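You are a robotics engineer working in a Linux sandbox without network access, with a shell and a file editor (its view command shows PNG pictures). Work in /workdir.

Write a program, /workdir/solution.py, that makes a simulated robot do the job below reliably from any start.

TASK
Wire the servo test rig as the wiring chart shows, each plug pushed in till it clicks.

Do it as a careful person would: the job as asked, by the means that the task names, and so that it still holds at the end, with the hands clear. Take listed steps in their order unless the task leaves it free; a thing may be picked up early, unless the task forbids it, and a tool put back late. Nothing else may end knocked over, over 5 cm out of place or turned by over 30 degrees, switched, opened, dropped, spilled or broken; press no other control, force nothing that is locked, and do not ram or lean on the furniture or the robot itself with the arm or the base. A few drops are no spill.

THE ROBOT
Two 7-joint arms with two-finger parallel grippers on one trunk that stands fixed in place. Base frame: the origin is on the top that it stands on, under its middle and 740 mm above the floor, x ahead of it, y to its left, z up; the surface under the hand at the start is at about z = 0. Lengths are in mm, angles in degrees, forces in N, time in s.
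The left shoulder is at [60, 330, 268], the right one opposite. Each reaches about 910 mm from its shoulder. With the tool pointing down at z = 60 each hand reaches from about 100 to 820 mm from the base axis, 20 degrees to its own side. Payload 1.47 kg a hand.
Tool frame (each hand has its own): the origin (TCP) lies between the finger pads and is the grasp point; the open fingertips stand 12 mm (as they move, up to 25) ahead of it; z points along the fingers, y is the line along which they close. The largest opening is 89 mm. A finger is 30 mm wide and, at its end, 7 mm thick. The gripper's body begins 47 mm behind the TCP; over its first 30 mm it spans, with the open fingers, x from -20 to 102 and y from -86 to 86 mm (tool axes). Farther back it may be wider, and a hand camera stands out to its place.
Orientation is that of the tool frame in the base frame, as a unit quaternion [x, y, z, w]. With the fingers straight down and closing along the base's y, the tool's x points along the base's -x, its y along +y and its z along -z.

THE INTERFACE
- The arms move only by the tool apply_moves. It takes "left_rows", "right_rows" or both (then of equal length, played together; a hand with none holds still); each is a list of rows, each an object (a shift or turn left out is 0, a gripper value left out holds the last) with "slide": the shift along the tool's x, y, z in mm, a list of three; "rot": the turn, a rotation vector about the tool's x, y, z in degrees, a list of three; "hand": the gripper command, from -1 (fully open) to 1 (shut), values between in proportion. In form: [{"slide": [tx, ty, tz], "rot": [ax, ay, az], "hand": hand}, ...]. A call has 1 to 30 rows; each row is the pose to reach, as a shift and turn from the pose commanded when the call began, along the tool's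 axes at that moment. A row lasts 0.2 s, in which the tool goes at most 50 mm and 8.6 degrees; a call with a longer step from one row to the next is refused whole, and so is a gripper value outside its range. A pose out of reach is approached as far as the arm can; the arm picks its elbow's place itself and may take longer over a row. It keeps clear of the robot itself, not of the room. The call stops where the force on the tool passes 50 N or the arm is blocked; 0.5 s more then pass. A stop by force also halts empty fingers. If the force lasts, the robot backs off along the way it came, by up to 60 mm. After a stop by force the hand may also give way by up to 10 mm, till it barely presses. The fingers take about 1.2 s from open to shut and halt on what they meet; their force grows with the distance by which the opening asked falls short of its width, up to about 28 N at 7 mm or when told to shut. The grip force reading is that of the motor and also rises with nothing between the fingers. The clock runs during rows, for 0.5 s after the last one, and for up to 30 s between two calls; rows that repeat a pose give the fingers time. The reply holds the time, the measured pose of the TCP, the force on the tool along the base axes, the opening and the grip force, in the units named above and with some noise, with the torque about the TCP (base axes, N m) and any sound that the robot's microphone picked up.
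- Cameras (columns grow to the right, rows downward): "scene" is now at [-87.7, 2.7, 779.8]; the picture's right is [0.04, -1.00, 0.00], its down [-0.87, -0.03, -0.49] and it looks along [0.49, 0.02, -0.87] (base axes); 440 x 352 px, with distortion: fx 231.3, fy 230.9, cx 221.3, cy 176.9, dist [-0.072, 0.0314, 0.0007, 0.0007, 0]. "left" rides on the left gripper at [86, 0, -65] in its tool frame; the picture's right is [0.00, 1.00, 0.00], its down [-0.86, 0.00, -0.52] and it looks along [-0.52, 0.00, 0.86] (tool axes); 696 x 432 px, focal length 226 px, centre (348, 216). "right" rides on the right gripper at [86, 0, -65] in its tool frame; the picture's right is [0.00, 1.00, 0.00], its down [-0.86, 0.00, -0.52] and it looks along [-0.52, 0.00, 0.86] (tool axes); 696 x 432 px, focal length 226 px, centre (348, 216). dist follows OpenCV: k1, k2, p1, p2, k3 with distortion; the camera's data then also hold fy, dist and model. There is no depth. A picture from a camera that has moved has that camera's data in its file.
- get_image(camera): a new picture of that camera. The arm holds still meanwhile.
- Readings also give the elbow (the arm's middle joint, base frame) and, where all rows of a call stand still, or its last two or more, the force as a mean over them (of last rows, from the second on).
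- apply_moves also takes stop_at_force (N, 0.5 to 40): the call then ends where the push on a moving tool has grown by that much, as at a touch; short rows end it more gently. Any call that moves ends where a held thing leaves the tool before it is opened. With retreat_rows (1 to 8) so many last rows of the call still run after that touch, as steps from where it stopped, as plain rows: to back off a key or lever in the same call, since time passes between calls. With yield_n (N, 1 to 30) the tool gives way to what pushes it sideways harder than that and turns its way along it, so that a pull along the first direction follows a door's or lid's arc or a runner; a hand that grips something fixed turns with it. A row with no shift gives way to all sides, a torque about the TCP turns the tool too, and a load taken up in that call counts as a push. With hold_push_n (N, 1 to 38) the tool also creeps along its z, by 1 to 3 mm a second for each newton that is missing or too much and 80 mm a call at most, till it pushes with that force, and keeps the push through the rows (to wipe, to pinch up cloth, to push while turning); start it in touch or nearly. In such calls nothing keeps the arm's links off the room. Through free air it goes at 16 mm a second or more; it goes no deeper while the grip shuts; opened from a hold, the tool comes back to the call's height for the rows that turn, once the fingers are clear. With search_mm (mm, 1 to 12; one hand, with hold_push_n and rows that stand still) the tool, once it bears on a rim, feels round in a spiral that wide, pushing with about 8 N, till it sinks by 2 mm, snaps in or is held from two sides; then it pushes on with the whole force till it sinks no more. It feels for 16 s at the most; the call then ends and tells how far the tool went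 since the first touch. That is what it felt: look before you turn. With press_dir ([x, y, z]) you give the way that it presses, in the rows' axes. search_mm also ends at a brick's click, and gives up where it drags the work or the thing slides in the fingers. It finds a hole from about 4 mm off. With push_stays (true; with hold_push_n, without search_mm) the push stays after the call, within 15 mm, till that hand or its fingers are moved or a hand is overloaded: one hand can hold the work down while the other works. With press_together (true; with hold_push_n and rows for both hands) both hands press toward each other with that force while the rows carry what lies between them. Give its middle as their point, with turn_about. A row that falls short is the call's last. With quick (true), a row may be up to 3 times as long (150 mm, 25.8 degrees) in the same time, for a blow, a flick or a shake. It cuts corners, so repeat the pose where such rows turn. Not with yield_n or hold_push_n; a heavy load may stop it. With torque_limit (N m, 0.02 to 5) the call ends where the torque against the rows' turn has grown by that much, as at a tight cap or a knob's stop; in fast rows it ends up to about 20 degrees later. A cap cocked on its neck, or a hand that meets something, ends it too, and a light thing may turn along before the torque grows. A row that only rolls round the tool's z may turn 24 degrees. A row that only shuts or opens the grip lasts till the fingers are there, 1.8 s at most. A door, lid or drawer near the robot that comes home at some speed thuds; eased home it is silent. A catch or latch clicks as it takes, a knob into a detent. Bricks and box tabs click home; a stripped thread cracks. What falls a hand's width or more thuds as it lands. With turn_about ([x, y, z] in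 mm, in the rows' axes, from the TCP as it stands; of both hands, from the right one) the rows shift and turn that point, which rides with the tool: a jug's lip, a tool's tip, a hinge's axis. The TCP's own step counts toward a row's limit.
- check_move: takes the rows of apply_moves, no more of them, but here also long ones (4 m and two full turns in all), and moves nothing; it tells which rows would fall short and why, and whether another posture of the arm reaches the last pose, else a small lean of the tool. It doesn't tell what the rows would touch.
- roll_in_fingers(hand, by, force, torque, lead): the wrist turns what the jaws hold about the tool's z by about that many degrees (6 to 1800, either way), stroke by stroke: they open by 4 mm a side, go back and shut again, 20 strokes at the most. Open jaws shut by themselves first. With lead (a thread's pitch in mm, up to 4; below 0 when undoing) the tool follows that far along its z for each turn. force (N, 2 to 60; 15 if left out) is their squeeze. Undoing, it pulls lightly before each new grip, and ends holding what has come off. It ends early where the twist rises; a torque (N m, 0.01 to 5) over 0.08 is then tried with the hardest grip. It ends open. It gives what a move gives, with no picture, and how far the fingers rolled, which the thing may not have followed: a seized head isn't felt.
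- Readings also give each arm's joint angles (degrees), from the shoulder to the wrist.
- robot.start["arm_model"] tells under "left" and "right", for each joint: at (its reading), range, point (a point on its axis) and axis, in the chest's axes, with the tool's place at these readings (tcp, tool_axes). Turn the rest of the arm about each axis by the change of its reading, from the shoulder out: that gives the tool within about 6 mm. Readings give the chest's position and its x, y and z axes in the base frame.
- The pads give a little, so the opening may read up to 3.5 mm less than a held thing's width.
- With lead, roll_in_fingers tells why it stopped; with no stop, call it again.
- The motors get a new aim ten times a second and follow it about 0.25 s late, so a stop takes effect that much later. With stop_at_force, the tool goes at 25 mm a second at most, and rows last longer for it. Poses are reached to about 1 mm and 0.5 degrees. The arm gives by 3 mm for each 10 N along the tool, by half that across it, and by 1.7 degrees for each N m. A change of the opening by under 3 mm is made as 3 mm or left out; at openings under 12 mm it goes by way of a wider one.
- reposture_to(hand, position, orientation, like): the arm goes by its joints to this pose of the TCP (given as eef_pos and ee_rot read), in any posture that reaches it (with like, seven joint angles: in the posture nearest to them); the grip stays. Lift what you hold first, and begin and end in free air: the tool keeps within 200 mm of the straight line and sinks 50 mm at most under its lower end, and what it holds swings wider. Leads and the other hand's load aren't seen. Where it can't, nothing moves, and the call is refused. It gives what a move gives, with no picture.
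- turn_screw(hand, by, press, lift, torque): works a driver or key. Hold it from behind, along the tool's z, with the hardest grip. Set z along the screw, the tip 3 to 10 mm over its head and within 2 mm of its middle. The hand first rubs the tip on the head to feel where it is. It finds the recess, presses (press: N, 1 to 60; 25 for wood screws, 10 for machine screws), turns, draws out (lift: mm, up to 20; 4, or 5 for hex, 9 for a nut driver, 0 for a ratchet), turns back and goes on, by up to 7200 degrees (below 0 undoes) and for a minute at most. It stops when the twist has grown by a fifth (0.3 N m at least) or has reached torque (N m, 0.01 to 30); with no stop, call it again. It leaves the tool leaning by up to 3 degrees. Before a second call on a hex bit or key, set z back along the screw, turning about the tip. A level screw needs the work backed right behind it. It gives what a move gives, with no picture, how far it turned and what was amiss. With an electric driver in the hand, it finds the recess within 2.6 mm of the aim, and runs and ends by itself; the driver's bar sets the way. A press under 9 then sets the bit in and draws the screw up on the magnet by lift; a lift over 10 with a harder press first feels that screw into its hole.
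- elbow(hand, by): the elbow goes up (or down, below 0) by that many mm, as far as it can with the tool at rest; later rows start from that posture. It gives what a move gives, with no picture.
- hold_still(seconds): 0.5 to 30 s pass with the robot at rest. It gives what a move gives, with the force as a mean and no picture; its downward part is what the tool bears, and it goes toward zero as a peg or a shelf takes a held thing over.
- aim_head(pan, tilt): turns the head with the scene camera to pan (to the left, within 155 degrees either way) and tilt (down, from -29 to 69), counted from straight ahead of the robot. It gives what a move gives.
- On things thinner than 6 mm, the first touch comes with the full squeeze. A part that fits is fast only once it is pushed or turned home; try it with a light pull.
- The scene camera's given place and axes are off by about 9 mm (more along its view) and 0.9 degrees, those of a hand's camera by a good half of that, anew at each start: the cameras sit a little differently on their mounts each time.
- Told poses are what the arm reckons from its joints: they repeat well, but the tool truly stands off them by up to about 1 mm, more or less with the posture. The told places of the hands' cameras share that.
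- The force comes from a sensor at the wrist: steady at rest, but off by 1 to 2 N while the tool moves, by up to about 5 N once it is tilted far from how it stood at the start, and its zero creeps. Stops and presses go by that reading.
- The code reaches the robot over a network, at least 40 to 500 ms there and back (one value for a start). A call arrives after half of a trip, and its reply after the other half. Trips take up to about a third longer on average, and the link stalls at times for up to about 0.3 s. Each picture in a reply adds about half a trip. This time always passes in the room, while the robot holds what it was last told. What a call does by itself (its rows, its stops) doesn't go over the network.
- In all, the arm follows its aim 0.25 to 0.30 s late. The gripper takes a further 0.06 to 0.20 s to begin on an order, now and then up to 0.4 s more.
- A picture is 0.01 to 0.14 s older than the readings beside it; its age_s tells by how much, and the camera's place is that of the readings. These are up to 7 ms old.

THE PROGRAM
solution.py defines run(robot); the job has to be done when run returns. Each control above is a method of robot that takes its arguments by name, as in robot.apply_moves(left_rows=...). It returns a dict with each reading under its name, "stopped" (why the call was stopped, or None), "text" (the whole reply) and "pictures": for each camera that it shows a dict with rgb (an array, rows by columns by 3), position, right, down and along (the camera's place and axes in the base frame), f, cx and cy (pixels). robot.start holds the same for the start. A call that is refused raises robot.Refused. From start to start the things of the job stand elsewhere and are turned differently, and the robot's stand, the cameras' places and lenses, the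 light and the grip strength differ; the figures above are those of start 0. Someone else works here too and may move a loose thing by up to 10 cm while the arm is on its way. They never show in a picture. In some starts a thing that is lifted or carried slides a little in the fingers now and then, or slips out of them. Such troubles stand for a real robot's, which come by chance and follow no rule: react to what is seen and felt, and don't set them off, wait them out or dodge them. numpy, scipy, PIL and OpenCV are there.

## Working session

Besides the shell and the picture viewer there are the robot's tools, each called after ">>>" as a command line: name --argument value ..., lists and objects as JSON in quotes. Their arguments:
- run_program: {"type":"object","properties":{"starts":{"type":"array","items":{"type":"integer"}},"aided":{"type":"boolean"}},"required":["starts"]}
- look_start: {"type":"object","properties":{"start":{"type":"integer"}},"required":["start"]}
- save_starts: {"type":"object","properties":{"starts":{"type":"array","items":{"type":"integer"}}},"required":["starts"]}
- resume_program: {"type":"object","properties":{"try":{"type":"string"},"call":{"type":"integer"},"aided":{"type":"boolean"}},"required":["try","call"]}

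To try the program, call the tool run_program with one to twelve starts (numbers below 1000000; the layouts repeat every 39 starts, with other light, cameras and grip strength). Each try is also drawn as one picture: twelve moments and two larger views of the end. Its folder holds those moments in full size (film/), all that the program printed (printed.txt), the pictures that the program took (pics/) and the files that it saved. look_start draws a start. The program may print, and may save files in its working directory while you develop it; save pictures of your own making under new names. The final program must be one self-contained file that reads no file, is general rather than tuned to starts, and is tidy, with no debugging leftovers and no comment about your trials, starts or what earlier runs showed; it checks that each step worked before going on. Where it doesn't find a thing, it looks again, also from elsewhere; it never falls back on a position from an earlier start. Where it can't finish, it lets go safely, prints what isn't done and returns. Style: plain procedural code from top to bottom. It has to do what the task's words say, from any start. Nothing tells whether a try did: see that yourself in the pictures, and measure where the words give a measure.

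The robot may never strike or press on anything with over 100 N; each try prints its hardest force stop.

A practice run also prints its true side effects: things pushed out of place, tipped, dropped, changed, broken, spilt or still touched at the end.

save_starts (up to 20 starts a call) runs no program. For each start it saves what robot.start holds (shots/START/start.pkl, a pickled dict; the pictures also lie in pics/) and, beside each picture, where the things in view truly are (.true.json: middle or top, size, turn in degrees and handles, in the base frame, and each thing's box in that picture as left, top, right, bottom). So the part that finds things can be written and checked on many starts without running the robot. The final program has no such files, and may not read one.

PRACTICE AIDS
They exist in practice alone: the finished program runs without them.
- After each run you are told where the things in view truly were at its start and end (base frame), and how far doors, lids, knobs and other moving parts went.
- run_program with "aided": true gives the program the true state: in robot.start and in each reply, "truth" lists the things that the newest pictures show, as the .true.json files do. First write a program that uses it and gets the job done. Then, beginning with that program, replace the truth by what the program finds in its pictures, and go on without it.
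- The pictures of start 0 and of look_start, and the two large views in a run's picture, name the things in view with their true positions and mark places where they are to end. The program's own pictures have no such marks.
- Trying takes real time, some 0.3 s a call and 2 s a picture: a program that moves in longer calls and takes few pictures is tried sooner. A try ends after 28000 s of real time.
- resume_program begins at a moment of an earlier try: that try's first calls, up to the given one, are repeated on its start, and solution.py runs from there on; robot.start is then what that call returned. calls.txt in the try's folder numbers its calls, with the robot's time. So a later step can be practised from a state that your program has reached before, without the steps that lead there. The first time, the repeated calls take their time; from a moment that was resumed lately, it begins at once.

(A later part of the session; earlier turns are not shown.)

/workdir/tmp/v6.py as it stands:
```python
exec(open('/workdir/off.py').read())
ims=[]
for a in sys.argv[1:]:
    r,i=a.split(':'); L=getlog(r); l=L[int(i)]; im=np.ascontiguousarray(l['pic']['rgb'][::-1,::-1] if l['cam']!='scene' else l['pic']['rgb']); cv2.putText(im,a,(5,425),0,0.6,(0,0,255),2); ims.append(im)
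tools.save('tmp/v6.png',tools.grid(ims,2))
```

```bash
cd /workdir && grep -v -E 'PIC' runs/021_start15/log.txt | cut -c1-350; python3 tmp/v6.py 021_start15:0 021_start15:8
```

```text
1 follow<<genexpr><sweep r 362.1 -193.9 340.0 yaw -149 F -0.1 0.3 -0.1 w 3.7 28.2 j 64 -29 10 t 167.1  
lifted [ 362. -194.  340.] [('c', [32, -38, 7], 90, -7.0, [0.0, 14.0]), ('c', [11, -161, 7], 90, -29.0, [0.0, 14.0]), ('b', [49, 30, 215], 11, -54.0, [188.0, 242.0]), ('b', [-42, -26, 111], 3, -61.0, [85.0, 137.0])]
lifted [ 362. -194.  340.] [('c', [32, -38, 7], 90, -7.0, [0.0, 14.0]), ('c', [11, -161, 7], 90, -29.0, [0.0, 14.0]), ('b', [49, 29, 215], 11, -52.0, [188.0, 242.0]), ('b', [-17, -26, 111], 5, -60.0, [85.0, 138.0])]
4 follow<<genexpr><sweep r 513.5 -634.5 339.2 yaw -94 F -0.1 0.1 0.1 w 3.7 28.1 j 92 -86 -90 t 174.9  
moved [ 514. -634.  339.] [('b', [4, 54, 213], 11, 2.0, [186.0, 239.0]), ('b', [8, -34, 110], 4, -6.0, [84.0, 136.0])]
moved [ 514. -634.  339.] [('b', [0, 54, 212], 11, 0.0, [185.0, 239.0]), ('b', [-10, -36, 110], 5, -6.0, [84.0, 136.0])]
moved [ 514. -634.  339.] [('b', [0, 54, 212], 11, 2.0, [185.0, 239.0]), ('b', [8, -34, 110], 4, -6.0, [84.0, 136.0])]
9 follow<<genexpr><sweep r 241.2 -610.1 28.9 yaw -94 F 0.0 0.5 0.1 w 3.7 27.8 j 28 -91 -89 t 183.8 ELBOW [-158.1, -506.0, 368.0] 
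laid [ 241. -610.   29.] [('c', [132, 255, 7], 90, -29.0, [0.0, 14.0]), ('b', [79, 97, 7], 90, 40.0, [0.0, 14.0]), ('b', [187, -8, 7], 90, 21.0, [0.0, 14.0])]
11 fingers r 241.2 -610.1 28.9 yaw -94 F -0.1 0.5 0.2 w 19.7 0.1 j 28 -91 -89 t 185.8 ELBOW [-158.1, -506.0, 368.0] 
12 follow<<genexpr><glide<rise r 240.4 -609.6 189.6 yaw -94 F 0.0 0.1 0.2 w 19.7 0.1 j 24 -62 -95 t 187.9 ELBOW [-162.1, -477.0, 399.9] 
end [ 240. -610.  190.] [('c', [133, 255, 7], 90, -29.0, [0.0, 14.0]), ('b', [80, 97, 7], 90, 42.0, [0.0, 14.0]), ('b', [188, -8, 7], 90, 21.0, [0.0, 14.0])]
14 reposture<hop<travel r 260.4 -599.9 189.6 yaw -78 F -0.3 0.2 0.1 w 19.7 0.0 j -40 -12 -150 t 190.8  
15 follow<<genexpr><glide<hop r 259.9 -600.0 190.7 yaw -60 F -0.1 0.0 0.3 w 19.7 0.0 j -37 -16 -167 t 192.8  
16 fingers r 259.8 -599.9 190.4 yaw -60 F 0.0 0.1 0.4 w 88.7 0.1 j -37 -16 -167 t 194.9  
```

View /workdir/tmp/v6.png

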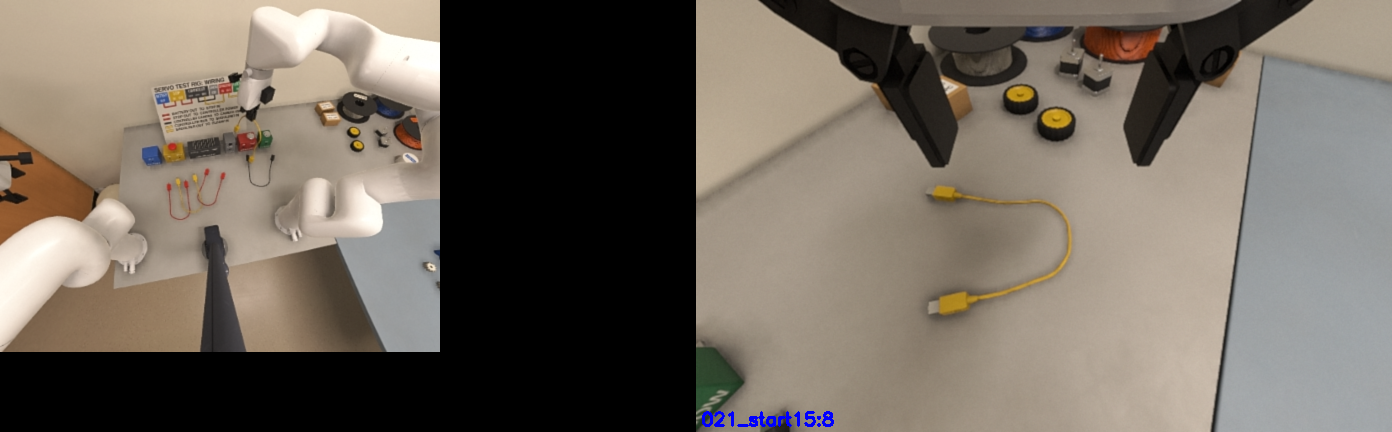

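```bash
cd /workdir && ls && cat mk.sh && cat dev.py && cat src/10_head.py src/20_move.py
```

```text
__pycache__
base.py
base2.py
dev.py
ex1.py
ex2.py
ex3.py
ex4.py
ex5.py
ex6.py
ex7.py
ex8.py
exc.py
lg.sh
mk.sh
mot.py
off.py
pics
regress.py
runs
sheet.py
shots
solution.py
src
start0
tmp
tools.py
#!/bin/bash
cd /workdir; cat src/*.py $1 dev.py > solution.py; python3 -m py_compile solution.py

# ======== development wrapper
import pickle, time, traceback, builtins
_OUT=open('log.txt','w'); LOG=[]; TAG=['']
def say(*a): builtins.print(*a,file=_OUT,flush=True)
def print(*a):
    say('##',*a); builtins.print(*a)
_STD=['time','chest','head','left_','right_','left joints','right joints','stops so far']
class Spy:
    def __init__(s,r): s.r=r; s.start=r.start; s.Refused=r.Refused; s.n=0
    def __getattr__(s,name):
        f=getattr(s.r,name)
        def g(**kw):
            import sys
            fr=sys._getframe(1); names=[]
            while fr and len(names)<4 and fr.f_code.co_name!='run': names.append(fr.f_code.co_name); fr=fr.f_back
            where='<'.join(names); s.n+=1
            try: r=f(**kw)
            except s.Refused as e:
                say(s.n,where,name,"REFUSED",str(e)[:200],str(kw)[:400]); raise
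            if name=='get_image':
                c=kw['camera']; p=dict(r['pictures'][c]); p['rgb']=cv2.imencode('.png',p['rgb'])[1]
                LOG.append(dict(tag=where,cam=c,pic=p,state={k:v for k,v in state.items() if k not in('pictures','arm_model','truth')},truth=r.get('truth'),mount=mounts.get(c),rigs=dict(rigs),n=s.n))
                say(s.n,where,'PIC',len(LOG)-1,c)
            elif name=='check_move': say(s.n,where,'check',r['text'][:160])
            elif name!='hold_still' or 'heard' in r['text']:
                h=kw.get('hand') or ('left' if 'left_rows' in kw else 'right')
                extra=[l[:150].split('; the commanded')[0].replace('the %s tool went since the first touch: '%h,'').replace('stopped in row 5 (%s hand): it sank and bears again, or is held from two sides'%h,'sank') for l in r['text'].split('\n') if not any(l.startswith(x) for x in _STD)]
                R=Rotation.from_quat(r[h+'_ee_rot']).as_matrix()
                say(s.n,where,h[0],*r[h+'_eef_pos'],'yaw %d'%yaw_of(-R[:,0])+(' pitch %.1f'%np.degrees(np.arcsin(-R[2,0])) if abs(R[2,0])>0.012 else ''),'F',*r[h+'_wrist_force'],'w',r[h+'_gripper_width'],r[h+'_grip_force'],'j',*np.round(r[h+'_joint angles']).astype(int)[[0,2,6]],'t',r['time'],('ELBOW %s'%r[h+'_elbow'] if r[h+'_elbow'][2]<400 else ''),extra or '')
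            return r
        return g
_run=run
def run(r):
    try: _run(Spy(r))
    except Exception:
        say(traceback.format_exc()); builtins.print(traceback.format_exc()[-600:])
    finally: pickle.dump(LOG,open('log.pkl','wb'))
"""Wire the servo test rig as its chart shows.

The program finds the rig, calibrates both hand cameras on its sockets, maps the leads, lays aside
those that would end up under a plugged one, and then plugs the leads in the order of the chart.
Lengths are in mm and angles in degrees, in the robot's base frame.
"""
import cv2
import numpy as np
from scipy.interpolate import interp1d
from scipy.ndimage import map_coordinates, uniform_filter1d
from scipy.optimize import least_squares
from scipy.spatial.distance import cdist
from scipy.spatial.transform import Rotation

# The rig: each socket's place to the left of the rig's middle, and the colour of its lead.
SOCKETS = {
    "battery OUT": (278.0, "red"),
    "stop IN": (194.0, "red"),
    "stop OUT": (146.0, "red"),
    "controller POWER": (73.0, "red"),
    "controller CAMERA": (23.0, "black"),
    "controller BUS": (-27.0, "yellow"),
    "camera USB": (-101.0, "black"),
    "shoulder IN": (-168.0, "yellow"),
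    "shoulder OUT": (-212.0, "yellow"),
    "elbow IN": (-285.0, "yellow"),
}
CHART = [
    ("battery OUT", "stop IN"),
    ("stop OUT", "controller POWER"),
    ("controller CAMERA", "camera USB"),
    ("controller BUS", "shoulder IN"),
    ("shoulder OUT", "elbow IN"),
]
SOCKET_HEIGHT = 36.0
HOLE = {"red": (3.05, None), "black": (6.4, 2.6), "yellow": (6.2, 4.4)}  # radius, or half width and height

# The leads.
PLUG_LENGTH, PLUG_WIDTH, PLUG_HEIGHT = 27.0, 16.5, 14.0
BOOT_END = 24.0  # from the middle of a plug's body back to where the bare cable begins
NOSE = {"red": 10.5, "black": 9.5, "yellow": 14.0}
CABLE_LENGTH = 325.0
WORST_TRACE = 45.0

HANDS = ("left", "right")
SIDE = {"left": 1, "right": -1}
CAMERA_PLACE = np.array([86.0, 0.0, -65.0])
CAMERA_AXES = Rotation.from_euler("zy", [90, -31.1], degrees=True).as_matrix()

RIG_HALF_LENGTH = 315.0
WORK_AREA = (430.0, -680.0)  # the clear part of the table, to the left of the rig's middle
MAP_LEVEL = 3.0
TRAVEL_HEIGHT = 190.0
HOVER_HEIGHT = 110.0
CARRY_HEIGHT = 85.0
GRASP_HEIGHT = 27.0  # of the tool on a plug that lies on the table
GRASP_BACK = 4.5  # from the middle of the plug's body
SURVEY = (-530, -300, -100, 90, 280)  # the views of the table, to the left of the rig's middle
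HOMES = (240, 20, -230, -480, -600)  # where each line's lead can wait without being in the way of an earlier one
# Views of the sockets: distance from the rig's face, place along it, height, yaw and pitch of the tool.
CALIBRATION_VIEWS = [(95, 80, 170, 0, 0), (95, 220, 170, 0, 0), (50, 220, 110, 0, 30), (55, 200, 110, 25, 20),
                     (55, 220, 65, 0, 0), (55, 70, 65, 0, 0), (55, 110, 110, -25, 20), (50, 60, 110, 0, 30),
                     (95, 20, 120, 0, 0)]

robot = None
state = {}  # the latest readings
heard = []  # the sounds so far
parked = set()  # the hands that are out of the way
tool_angles = {hand: np.zeros(3) for hand in HANDS}  # hand: yaw (counted through full turns), pitch and roll
mounts = {hand: np.zeros(6) for hand in HANDS}  # hand: its camera's shift and turn off the nominal mount
seated = set()  # the sockets whose plug has clicked home
rigs = {}  # hand: x, y and yaw of the middle of the rig's face, as that hand sees it


class Unfinished(Exception):
    """The job cannot be taken any further."""


# ---------------------------------------------------------------- geometry


def toward(yaw):
    return np.array([np.cos(np.radians(yaw)), np.sin(np.radians(yaw))])


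def yaw_of(vector):
    return np.degrees(np.arctan2(vector[1], vector[0]))


def wrap(angle):
    return (angle + 180) % 360 - 180


def orient(yaw, pitch=0.0, roll=0.0):
    """Tool axes with the fingers down and the camera looking toward yaw."""
    return Rotation.from_euler("ZYX", [yaw, -pitch, roll], degrees=True).as_matrix() @ np.diag([-1.0, 1.0, -1.0])


def by_rig(rig, back, left):
    """The point that lies so far back from the rig's face and so far left of its middle."""
    return rig[:2] - back * toward(rig[2]) + left * toward(rig[2] + 90)


def from_rig(rig, points):
    """How far back from the rig's face and how far left of its middle the points lie."""
    offset = np.asarray(points)[..., :2] - rig[:2]
    return -offset @ toward(rig[2]), offset @ toward(rig[2] + 90)


def socket_place(rig, name):
    return np.r_[by_rig(rig, 0, SOCKETS[name][0]), SOCKET_HEIGHT]


def project(picture, points):
    offset = np.asarray(points, float) - picture["position"]
    depth = np.maximum(offset @ picture["along"], 1.0)
    x, y = offset @ picture["right"] / depth, offset @ picture["down"] / depth
    if picture.get("dist") is not None:
        k1, k2, p1, p2, k3 = picture["dist"]
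        r2 = x * x + y * y
        scale = 1 + r2 * (k1 + r2 * (k2 + r2 * k3))
        x, y = x * scale + 2 * p1 * x * y + p2 * (r2 + 2 * x * x), y * scale + p1 * (r2 + 2 * y * y) + 2 * p2 * x * y
    return np.stack([x * picture["f"] + picture["cx"], y * picture.get("fy", picture["f"]) + picture["cy"]], -1)


def resample(picture, points, image=None):
    """What the picture shows at a grid of points; zero outside it."""
    pixels = project(picture, points).astype(np.float32)
    image = picture["rgb"].astype(np.float32) if image is None else image
    return cv2.remap(image, pixels[..., 0], pixels[..., 1], cv2.INTER_CUBIC)


def plane(origin, row_step, column_step, rows, columns):
    row, column = np.mgrid[:rows, :columns]
    return np.asarray(origin) + row[..., None] * np.asarray(row_step) + column[..., None] * np.asarray(column_step)


def mounted(picture, mount):
    """A hand camera's picture, with the camera placed by the tool's pose and the given mount."""
    axes = picture["tool"] @ Rotation.from_rotvec(mount[3:], degrees=True).as_matrix() @ CAMERA_AXES
    position = picture["tcp"] + picture["tool"] @ (CAMERA_PLACE + mount[:3])
    return dict(picture, position=position, right=axes[:, 0], down=axes[:, 1], along=axes[:, 2])


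def peak(scores):
    """Row and column of the highest score, between the pixels."""
    row, column = np.unravel_index(scores.argmax(), scores.shape)
    if not (0 < row < scores.shape[0] - 1 and 0 < column < scores.shape[1] - 1):
        return None
    cuts = scores[row - 1:row + 2, column], scores[row, column - 1:column + 2]
    return np.array([row, column]) + [0.5 * (a - c) / min(a - 2 * b + c, -1e-9) for a, b, c in cuts]


# ---------------------------------------------------------------- moving the arms


def note(reply):
    state.update(reply)
    heard.extend(line for line in reply["text"].split("\n") if line.startswith("heard"))
    for hand in HANDS:
        yaw, pitch, roll = Rotation.from_matrix(pose(hand)[1] @ orient(0)).as_euler("ZYX", degrees=True)
        tool_angles[hand] = np.array([tool_angles[hand][0] + wrap(yaw - tool_angles[hand][0]), -pitch, roll])
    return reply


def pose(hand):
    return np.array(state[hand + "_eef_pos"], float), Rotation.from_quat(state[hand + "_ee_rot"]).as_matrix()


def shoulder(hand):
    return np.array(robot.start["arm_model"][hand]["point"][0][:2])


def twist(hand, place, yaw):
    """The tool's turn off pointing away from the shoulder. The last joint runs from 0 to 360 of it."""
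    return SIDE[hand] * (yaw - yaw_of(place[:2] - shoulder(hand)))


def arm_room(hand, poses):
    """How easily the arm takes these (place, yaw) poses in one go, and the full turns to add to the yaws."""
    options = []
    for turns in (0, 360, -360):
        room = []
        for place, yaw in poses:
            distance, turned = np.linalg.norm(place[:2] - shoulder(hand)), twist(hand, place, yaw + turns)
            room += [turned + 40, 390 - turned, distance - 185, (680 - distance) / 3]
        options.append((min(room), turns))
    return max(options, key=lambda option: option[0])


def rows_through(hand, poses):
    position, axes = pose(hand)
    return [{"slide": (axes.T @ (p[:3] - position)).tolist(),
             "rot": Rotation.from_matrix(axes.T @ orient(*p[3:])).as_rotvec(degrees=True).tolist()} for p in poses]


def steps_along(hand, way, step, turn):
    """Cut a way of (x, y, z, yaw, pitch, roll) points into short steps; angles left out are 0."""
    steps, last = [], np.r_[pose(hand)[0], tool_angles[hand]]
    for point in way:
        point = np.r_[point, np.zeros(6 - len(point))]
        count = np.ceil(max(1, np.linalg.norm((point - last)[:3]) / step, np.linalg.norm((point - last)[3:]) / turn))
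        steps += [last + (point - last) * k / count for k in np.arange(1, count + 1)]
        last = point
    return steps


def follow(hand, steps, **options):
    """Play the steps as the rows of one call. True if the tool came to the last one."""
    reply = note(robot.apply_moves(**{hand + "_rows": rows_through(hand, steps)}, **options))
    miss = np.r_[pose(hand)[0], tool_angles[hand]] - steps[-1]
    return not reply["stopped"] and np.linalg.norm(miss[:3]) < 6 and np.linalg.norm(miss[3:]) < 4


def glide(hand, way, step=35.0, **options):
    """Move the tool along straight lines through the points. True if it came to the last one."""
    steps = steps_along(hand, way, step, 7.5)
    steps.append(steps[-1])
    return all(follow(hand, steps[first:first + 20], **options) for first in range(0, len(steps), 20))


def sweep(hand, way):
    """Like glide, with round corners and a gentle start and stop, so that a hanging lead does not swing."""
    steps = np.array([np.r_[pose(hand)[0], tool_angles[hand]]] + steps_along(hand, way, 5.0, 0.9))
    steps = uniform_filter1d(np.pad(steps, ((5, 5), (0, 0)), "edge"), 11, axis=0, mode="nearest")
    ease = (1 - np.cos(np.linspace(0, np.pi, 31)[1:])) / 2
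    marks = np.linspace(0, len(steps) - 1, len(steps) // 180 + 2)
    return all(follow(hand, interp1d(np.arange(len(steps)), steps, axis=0)(first + ease * (last - first)))
               for first, last in zip(marks, marks[1:]))


def can_follow(hand, way):
    steps = steps_along(hand, way, 200.0, 30.0)
    return "fall short" not in robot.check_move(**{hand + "_rows": rows_through(hand, steps[:30])})["text"]


def reposture(hand, position, yaw):
    bearing = -SIDE[hand] * yaw_of(position[:2] - shoulder(hand))
    like = [bearing, -10, 0, 130, 0, 60, twist(hand, position, yaw) - 180]
    try:
        note(robot.reposture_to(hand=hand, position=[float(v) for v in position], like=[float(v) for v in like],
                                orientation=Rotation.from_matrix(orient(yaw)).as_quat().tolist()))
    except robot.Refused:
        return False
    tool_angles[hand][0] = yaw + wrap(tool_angles[hand][0] - yaw)
    return np.linalg.norm(pose(hand)[0] - position) < 6


def travel(hand, place, height, yaw):
    """Take the empty hand over a place, well above the table and with the elbow up."""
    other = HANDS[1 - HANDS.index(hand)]
    if other not in parked:
        park(other)
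    parked.discard(hand)
    return hop(hand, place, height, yaw)


def hop(hand, place, height, yaw):
    start, goal = pose(hand)[0], np.r_[place[:2], max(height, TRAVEL_HEIGHT)]
    if start[2] < TRAVEL_HEIGHT - 20:
        glide(hand, [[*start[:2], TRAVEL_HEIGHT, *tool_angles[hand]]])
        start = pose(hand)[0]
    turned = twist(hand, goal, yaw)
    easy = np.clip(turned, 25, 335)
    first = state[hand + "_joint angles"][6] + 180
    count = int(np.ceil(np.linalg.norm(goal - start) / 260)) or 1
    for k in range(1, count + 1):
        point = start + (goal - start) * k / count
        arrived = reposture(hand, point, yaw_of(point[:2] - shoulder(hand)) + SIDE[hand] * np.clip(first + (easy - first) * k / count, 25, 335))
    if not arrived or (easy == turned and height == goal[2]):
        return arrived
    return glide(hand, [[*goal, yaw], [*goal[:2], height, yaw]])


def park(hand):
    place = shoulder(hand) + 290 * toward(SIDE[hand] * 50)
    hop(hand, place, 300, SIDE[hand] * 110)
    parked.add(hand)


def fingers(hand, opening):
    """Open or shut the fingers, and tell the width that they come to."""
    if opening == 0 or abs(state[hand + "_gripper_width"] - opening) > 3:
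        note(robot.apply_moves(**{hand + "_rows": [{"hand": 1 - opening / 44.5}]}))
    return state[hand + "_gripper_width"]


def look(hand):
    note(robot.hold_still(seconds=0.5))
    picture = robot.get_image(camera=hand)["pictures"][hand]
    u, _, v = np.linalg.svd(np.stack([picture["right"], picture["down"], picture["along"]], 1))
    picture = dict(picture, tool=u @ v @ CAMERA_AXES.T, tcp=pose(hand)[0], opening=state[hand + "_gripper_width"])
    return mounted(picture, mounts[hand])
```

```bash
cd /workdir && cat src/30_rig.py src/35_cal.py src/40_map.py
```

```text
# ---------------------------------------------------------------- seeing the rig


def find_rig(picture):
    """Rough place of the rig, from the blue battery and the green elbow module at its ends."""
    points = plane([200, -700, 38], [3, 0, 0], [0, 3, 0], 140, 470)
    image = resample(picture, points)
    image /= np.median(image[image.min(2) > 0], axis=0)
    red, green, blue = image.transpose(2, 0, 1)
    ends = []
    for mask in ((blue > 1.6 * red + 0.1) & (blue > 1.25 * green), (green > 1.4 * red + 0.04) & (green > 1.12 * blue)):
        mask = cv2.morphologyEx(mask.astype(np.uint8), cv2.MORPH_CLOSE, np.ones((5, 5)))
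        count, labels, stats, _ = cv2.connectedComponentsWithStats(mask)
        if count < 2 or stats[1:, 4].max() < 200:
            return None
        hull = cv2.convexHull(points[labels == 1 + stats[1:, 4].argmax()][:, :2].astype(np.float32))
        moments = cv2.moments(hull)
        ends.append(np.array([moments["m10"], moments["m01"]]) / moments["m00"])
    battery, elbow = SOCKETS["battery OUT"][0], SOCKETS["elbow IN"][0]
    if abs(np.linalg.norm(ends[0] - ends[1]) - (battery - elbow)) > 50:
        return None
    yaw = yaw_of(ends[0] - ends[1]) - 90
    return np.r_[by_rig(np.r_[(ends[0] + ends[1]) / 2, yaw], 37, -(battery + elbow) / 2), yaw]


def socket_pattern(colour):
    """The hole and the bright rim of a socket at 4 px a mm, as two orthogonal patterns."""
    up, across = np.mgrid[-144:145, -176:177] / 16
    width, height = HOLE[colour]
    distance = np.hypot(across, up) - width if height is None else np.maximum(abs(across) - width, abs(up) - height)
    parts = [cv2.GaussianBlur(part.astype(np.float32), (0, 0), 7)[::4, ::4]
             for part in (distance < 0, (distance >= 0) & (distance < 0.9))]
    basis, mixture = np.linalg.qr(np.stack([(part - part.mean()).ravel() for part in parts], 1))
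    return basis.T.reshape(2, *parts[0].shape).astype(np.float32), np.linalg.inv(mixture)


def find_socket(picture, rig, name, radius):
    """The pixel at which the picture shows the socket, if it does so within radius of its expected place."""
    right, down = np.r_[toward(rig[2] - 90), 0], np.array([0, 0, -1.0])
    centre = socket_place(rig, name)
    corners = project(picture, [centre + a * 13 * right + b * 10 * down for a in (-1, 1) for b in (-1, 1)])
    if corners.min() < 2 or (corners > np.array(picture["rgb"].shape[1::-1]) - 3).any():
        return None
    origin = centre - (11 + radius) * right - (9 + radius) * down
    grey = resample(picture, plane(origin, down / 4, right / 4, 8 * (9 + radius) + 1, 8 * (11 + radius) + 1)).mean(2)
    patterns, unmix = socket_pattern(SOCKETS[name][1])
    matches = np.array([cv2.matchTemplate(grey, pattern, cv2.TM_CCOEFF_NORMED) for pattern in patterns])
    hole, rim = np.tensordot(unmix, matches, 1)
    scores = (matches ** 2).sum(0) * (rim > hole)
    spot = peak(scores)
    if spot is None or scores.max() < 0.5:
        return None
    return project(picture, centre + (spot[0] / 4 - radius) * down + (spot[1] / 4 - radius) * right)


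def fit_rig(pictures, rig):
    """Fit the camera's mount and the rig's place to the sockets in a hand's pictures."""
    guess = np.r_[np.zeros(6), rig]
    for radius in (16, 8, 3):
        found = []
        for picture in pictures:
            view = mounted(picture, guess[:6])
            near = [name for name in SOCKETS if abs(socket_place(guess[6:], name)[1] - view["position"][1]) < 150]
            pixels = {name: find_socket(view, guess[6:], name, radius) for name in near}
            pixels = {name: pixel for name, pixel in pixels.items() if pixel is not None}
            if pixels:
                found.append((picture, pixels))
        if len(found) < 4:
            return None

        def misses(values):
            parts = [project(mounted(picture, values[:6]), [socket_place(values[6:], name) for name in pixels])
                     - list(pixels.values()) for picture, pixels in found]
            return np.r_[np.concatenate(parts).ravel(), values[:3] / 40, values[3:6] / 4]

        fit = least_squares(misses, guess, loss="soft_l1" if radius > 10 else "cauchy", f_scale=0.5)
        guess = fit.x
    if (abs(fit.fun[:-6]).reshape(-1, 2).max(1) < 1).sum() < 12:
        return None
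    return guess[:6], guess[6:]


def calibrate(hand):
    """Find the rig with this hand's camera, and that camera's mount from several views of the sockets."""
    side = SIDE[hand]
    fingers(hand, 89)
    for place, height in (([300, side * 60], 300), ([260, 0], 360), ([340, side * 160], 380)):
        rough = find_rig(look(hand)) if travel(hand, np.array(place), height, 0) else None
        if rough is None:
            rough = find_rig(robot.get_image(camera="scene")["pictures"]["scene"])
        if rough is None:
            continue
        pictures = []
        for back, left, level, yaw, pitch in CALIBRATION_VIEWS:
            glide(hand, [[*by_rig(rough, back, side * left), level, rough[2] + side * yaw, pitch]])
            pictures.append(look(hand))
        glide(hand, [[*by_rig(rough, 110, side * 60), TRAVEL_HEIGHT, rough[2]]])
        fit = fit_rig(pictures, rough)
        if fit is not None:
            mounts[hand], rigs[hand] = fit
            return
    raise Unfinished(f"the {hand} camera does not find the rig's sockets")


# ---------------------------------------------------------------- seeing the leads


def unhidden(picture):
    """Mask of the part of a hand's picture that its own gripper leaves free."""
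    mask = np.zeros(picture["rgb"].shape[:2], np.uint8)
    mask[3:-3, 3:-3] = 1
    half = picture["opening"] / 2
    tip = 28 - half / 4
    for side in (-1, 1):
        finger = [(x, side * y, z) for x in (-19, 19)
                  for y, z in ((half - 4, tip), (half + 11, tip), (half - 4, tip - 40), (half + 20, tip - 20))]
        links = [(x, side * y, z) for x in (-22, 24)
                 for y, z in ((half - 4, tip - 26), (half + 28, tip - 26), (0, -40), (100, -40), (0, -60), (100, -60))]
        for corners in (finger, links):
            pixels = project(picture, picture["tcp"] + np.array(corners) @ picture["tool"].T)
            cv2.fillConvexPoly(mask, cv2.convexHull(np.clip(pixels, -3000, 3000).astype(np.int32)), 0)
    return mask.astype(np.float32)


def map_table(pictures):
    """Join hand pictures into a top view at 1 px a mm that tells how much of each pixel has each lead colour."""
    feet = np.array([picture["tcp"][:2] for picture in pictures])
    corner = np.array([40.0, np.floor(feet[:, 1].min()) - 300])
    points = plane([*corner, MAP_LEVEL], [1, 0, 0], [0, 1, 0], 540, int(np.ptp(feet[:, 1])) + 600)
    rig = rigs["right"]
    back, left = from_rig(rig, points)
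    area = (left < WORK_AREA[0]) & (left > WORK_AREA[1]) & ((back > 2) | (left < -RIG_HALF_LENGTH - 40))
    area &= (points[..., 0] > 85) & (points[..., 0] < rig[0] + 70)
    for hand in HANDS:
        area &= np.linalg.norm(points[..., :2] - shoulder(hand), axis=2) > 72
    image, eyes = np.ones(points.shape, np.float32), np.zeros(points.shape, np.float32)
    nearest = np.full(area.shape, np.inf)
    for picture in pictures:
        distance = np.linalg.norm(points - picture["position"], axis=2)
        seen = area & (resample(picture, points, unhidden(picture)) > 0.99) & (distance < 2 * picture["position"][2])
        if seen.sum() < 5000:
            continue
        view = resample(picture, points)
        view /= np.median(view[seen], axis=0)
        grey = view.mean(2)
        bare = (seen & (np.ptp(view, axis=2) < 0.15 * grey) & (grey > 0.6)).astype(np.float32)
        light = (cv2.blur(grey * bare, (45, 45)) + 0.01) / (cv2.blur(bare, (45, 45)) + 0.01)
        better = seen & (distance < nearest)
        image[better], eyes[better], nearest[better] = (view / light[..., None])[better], picture["position"], distance[better]
    red, green, blue = image.transpose(2, 0, 1)
    brightest = np.maximum(image.max(2), 0.55)
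    yellow = np.clip(((green - blue) / brightest - 0.04) / 0.52, 0, 1)
    shares = {"yellow": yellow, "red": np.clip(((red - green) / brightest - 0.04 - 0.2 * yellow) / 0.62, 0, 1)}
    coloured = cv2.GaussianBlur(yellow + shares["red"], (0, 0), 1)
    shares["black"] = np.clip((0.78 - image.max(2)) / 0.3, 0, 1) * np.clip(1.5 - 4 * coloured, 0, 1)
    return {"corner": corner, "cameras": [picture["position"] for picture in pictures], "eyes": eyes, "seen": np.isfinite(nearest), "image": image, **shares}


def read_map(table, layer, points):
    """The values of a map's layer at table points; zero outside the map."""
    index = (np.asarray(points) - table["corner"]).astype(np.float32)
    flat = index.reshape(-1, 2)
    return map_coordinates(layer, flat.T, order=1, output=np.float32).reshape(index.shape[:-1])
```

```bash
cd /workdir && cat src/45_leads.py
```

```text
def on_map(eye, points):
    """Where points above the table appear in a map, seen from the eye."""
    points = np.asarray(points, float)
    return eye[:2] + (points[..., :2] - eye[:2]) * (eye[2] - MAP_LEVEL) / (eye[2] - points[..., 2:])


def plug_patterns(eye, centre, heading):
    """Weights for a plug as seen from the eye: plus inside its outline and minus round it; and along its cable."""
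    axes = np.array([[*toward(heading), 0], [*toward(heading + 90), 0], [0, 0, 1]])
    body = [(a * PLUG_LENGTH / 2, b * PLUG_WIDTH / 2, z) for a in (-1, 1) for b in (-1, 1) for z in (1, PLUG_HEIGHT - 1)]
    boot = [(-back, b * radius, PLUG_HEIGHT / 2) for back, radius in ((PLUG_LENGTH / 2, 4), (BOOT_END, 2.4)) for b in (-1, 1)]
    cable = [(-back, b * 1.5, PLUG_HEIGHT / 2) for back in (BOOT_END + 4, BOOT_END + 18) for b in (-1, 1)]
    shapes = []
    for corners in (body, boot, cable):
        outline = on_map(eye, np.r_[centre, 0] + np.array(corners) @ axes) - centre
        hull = cv2.convexHull(np.round(outline[:, ::-1] * 4 + 177.5).astype(np.int32))
        shape = cv2.fillConvexPoly(np.zeros((356, 356), np.uint8), hull, 255)
        shapes.append(cv2.resize(shape, (89, 89), interpolation=cv2.INTER_AREA).astype(np.float32) / 255)
    inside = np.maximum(shapes[0], shapes[1])
    around = cv2.dilate(inside, cv2.getStructuringElement(cv2.MORPH_ELLIPSE, (9, 9))) - inside
    return inside / inside.sum() - around / around.sum(), shapes[2] / shapes[2].sum()


def find_plugs(table, colour):
    """The plugs of a colour that lie on the table in full view: middle of the body, heading and quality of the fit."""
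    share = np.pad(cv2.GaussianBlur(table[colour], (0, 0), 0.8), 55)
    solid, thick = np.clip((share - 0.4) / 0.4, 0, 1), cv2.dilate(np.clip(share / 0.6, 0, 1), np.ones((3, 3)))
    cores = cv2.GaussianBlur(cv2.erode(solid, np.ones((5, 5))), (0, 0), 4)
    plugs = []
    while cores.max() > 0.5 and len(plugs) < 8:
        row, column = np.unravel_index(cores.argmax(), cores.shape)
        cv2.circle(cores, (int(column), int(row)), 13, 0, -1)
        window = np.s_[row - 55:row + 56, column - 55:column + 56]
        eye, centre = table["eyes"][row - 55, column - 55], table["corner"] + [row - 55, column - 55]
        heading = 0
        for trials, cable_weight in ((np.arange(0, 360, 8), 0.2), (np.arange(-8, 9), 0.03)):
            patterns = [plug_patterns(eye, centre, heading + turn) for turn in trials]
            fits = [cv2.matchTemplate(solid[window], body, cv2.TM_CCORR)
                    + cable_weight * cv2.matchTemplate(thick[window], cable, cv2.TM_CCORR) for body, cable in patterns]
            best = int(np.argmax([fit.max() for fit in fits]))
            heading += trials[best]
        spot = peak(fits[best])
        if spot is None or fits[best].max() < 0.55:
            continue
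        place = centre + spot - 11
        corners = [[*(place + a * 13 * toward(heading) + b * 9 * toward(heading + 90)), 10] for a in (-1, 1) for b in (-1, 1)]
        if read_map(table, table["seen"], on_map(eye, corners)).min() > 0.5 and all(np.linalg.norm(place - plug["place"]) > 12 for plug in plugs):
            plugs.append({"colour": colour, "place": place, "heading": wrap(heading), "quality": fits[best].max(),
                          "cable end": on_map(eye, [*(place - BOOT_END * toward(heading)), PLUG_HEIGHT / 2])})
    return plugs


def trace_cable(table, start, goals):
    """Follow the cable that leaves a plug. For each of the goal plugs: the best way there and its cost."""
    others = np.max([table[colour] for colour in HOLE if colour != start["colour"]], axis=0)
    own = np.clip(cv2.GaussianBlur(table[start["colour"]], (0, 0), 1.5) / 0.7, 0, 1)
    likeness = np.maximum(own, 0.55 * np.maximum(others, ~table["seen"]))
    turns = np.array([-24, -16, -10, -5, 0, 5, 10, 16, 24])
    ways, angles, costs = start["cable end"][None, None], np.array([start["heading"] + 180.0]), np.zeros(1)
    best = [(np.inf, None)] * len(goals)
    for length in np.arange(5, CABLE_LENGTH + 70, 5):
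        parents = np.repeat(np.arange(len(angles)), len(turns))
        angles, costs = (angles[:, None] + turns).ravel(), (costs[:, None] + (turns / 32) ** 2).ravel()
        moves = 5 * toward(angles).T
        tips = ways[parents, -1] + moves
        costs += 2 - read_map(table, likeness, tips) - read_map(table, likeness, tips - moves / 2)
        order = np.argsort(costs)
        cells = np.column_stack([tips[order] // 2, angles[order] // 10])
        keep = order[np.sort(np.unique(cells, axis=0, return_index=True)[1])[:500]]
        ways, angles, costs = np.concatenate([ways[parents[keep]], tips[keep, None]], 1), angles[keep], costs[keep]
        for k, goal in enumerate(goals):
            slack = 30 if goal.get("socket") else 12
            totals = (costs + (np.linalg.norm(ways[:, -1] - goal["cable end"], axis=1) / 5) ** 2
                      + (wrap(angles - goal["heading"]) / 30) ** 2 + ((length - CABLE_LENGTH) / slack) ** 2)
            if totals.min() < best[k][0]:
                best[k] = (totals.min(), ways[totals.argmin()])
    return best


def bend(cable):
    """How far a cable turns to the left along its way."""
    return wrap(np.diff(yaw_of(np.diff(cable, axis=0).T))).sum()


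def find_leads(table, colour, fixed_ends=()):
    """Pair up the plugs of a colour by their cables. Returns the leads and the plugs that are left over.

    A loose lead runs from its left plug to its right one, a half plugged one from its loose plug on.
    """
    loose = find_plugs(table, colour)
    ends = loose + list(fixed_ends)
    links = {}
    for i, plug in enumerate(loose[:len(ends) - 1]):
        for j, (cost, way) in enumerate(trace_cable(table, plug, ends[i + 1:]), i + 1):
            if cost < WORST_TRACE:
                links[i, j] = (cost, way)
    choices = [[]] + [[a] for a in links] + [[a, b] for a in links for b in links if a < b and len(set(a + b)) == 4]
    chosen = min(choices, key=lambda pairs: sum(links[pair][0] - WORST_TRACE for pair in pairs))
    leads = [{"colour": colour, "plugs": [ends[i], ends[j]], "cable": links[i, j][1], "cost": links[i, j][0]} for i, j in chosen]
    for lead in leads:
        if "socket" not in lead["plugs"][1] and bend(lead["cable"][14:-14]) < 0:
            lead.update(plugs=lead["plugs"][::-1], cable=lead["cable"][::-1])
    return leads, [plug for i, plug in enumerate(loose) if not any(i in pair for pair in chosen)]


def outline(lead):
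    plugs = [plug["place"] + along * toward(plug["heading"])
             for plug in lead["plugs"] if "place" in plug for along in range(-20, 30, 5)]
    return np.vstack([lead["cable"], plugs])


def left_of(lead):
    return from_rig(rigs["right"], outline(lead).mean(0))[1]


def view(left):
    """A picture of the table at this place along the rig."""
    hand = "left" if by_rig(rigs["right"], 0, left)[1] > 0 else "right"
    place = by_rig(rigs[hand], 205, left)
    away = place - shoulder(hand)
    place[0] += max(0, np.sqrt(max(0, 215 ** 2 - away[1] ** 2)) - away[0])
    travel(hand, place, TRAVEL_HEIGHT, SIDE[hand] * max(0, 10 - twist(hand, place, 0)))
    fingers(hand, 89)
    return look(hand)


def table_maps(left=None):
    """Fresh maps: of the part of the table where something is expected, then of all of it from changing places."""
    if left is not None:
        yield map_table([view(left)])
    for shift in (0, 60, -50):
        stations = SURVEY[::-1] if "right" in parked else SURVEY
        yield map_table([view(station + shift) for station in stations])


def find_loose_leads(lines):
    """The leads for these lines of the chart, none of them plugged yet. Of two alike the left one comes first."""
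    colours = [SOCKETS[CHART[line][0]][1] for line in lines]
    for table in table_maps():
        found = {colour: sorted(find_leads(table, colour)[0], key=left_of) for colour in set(colours)}
        if all(len(found[colour]) == colours.count(colour) for colour in found):
            return {line: found[colour].pop() for line, colour in zip(lines, colours)}
    raise Unfinished("the loose leads cannot all be made out")
```

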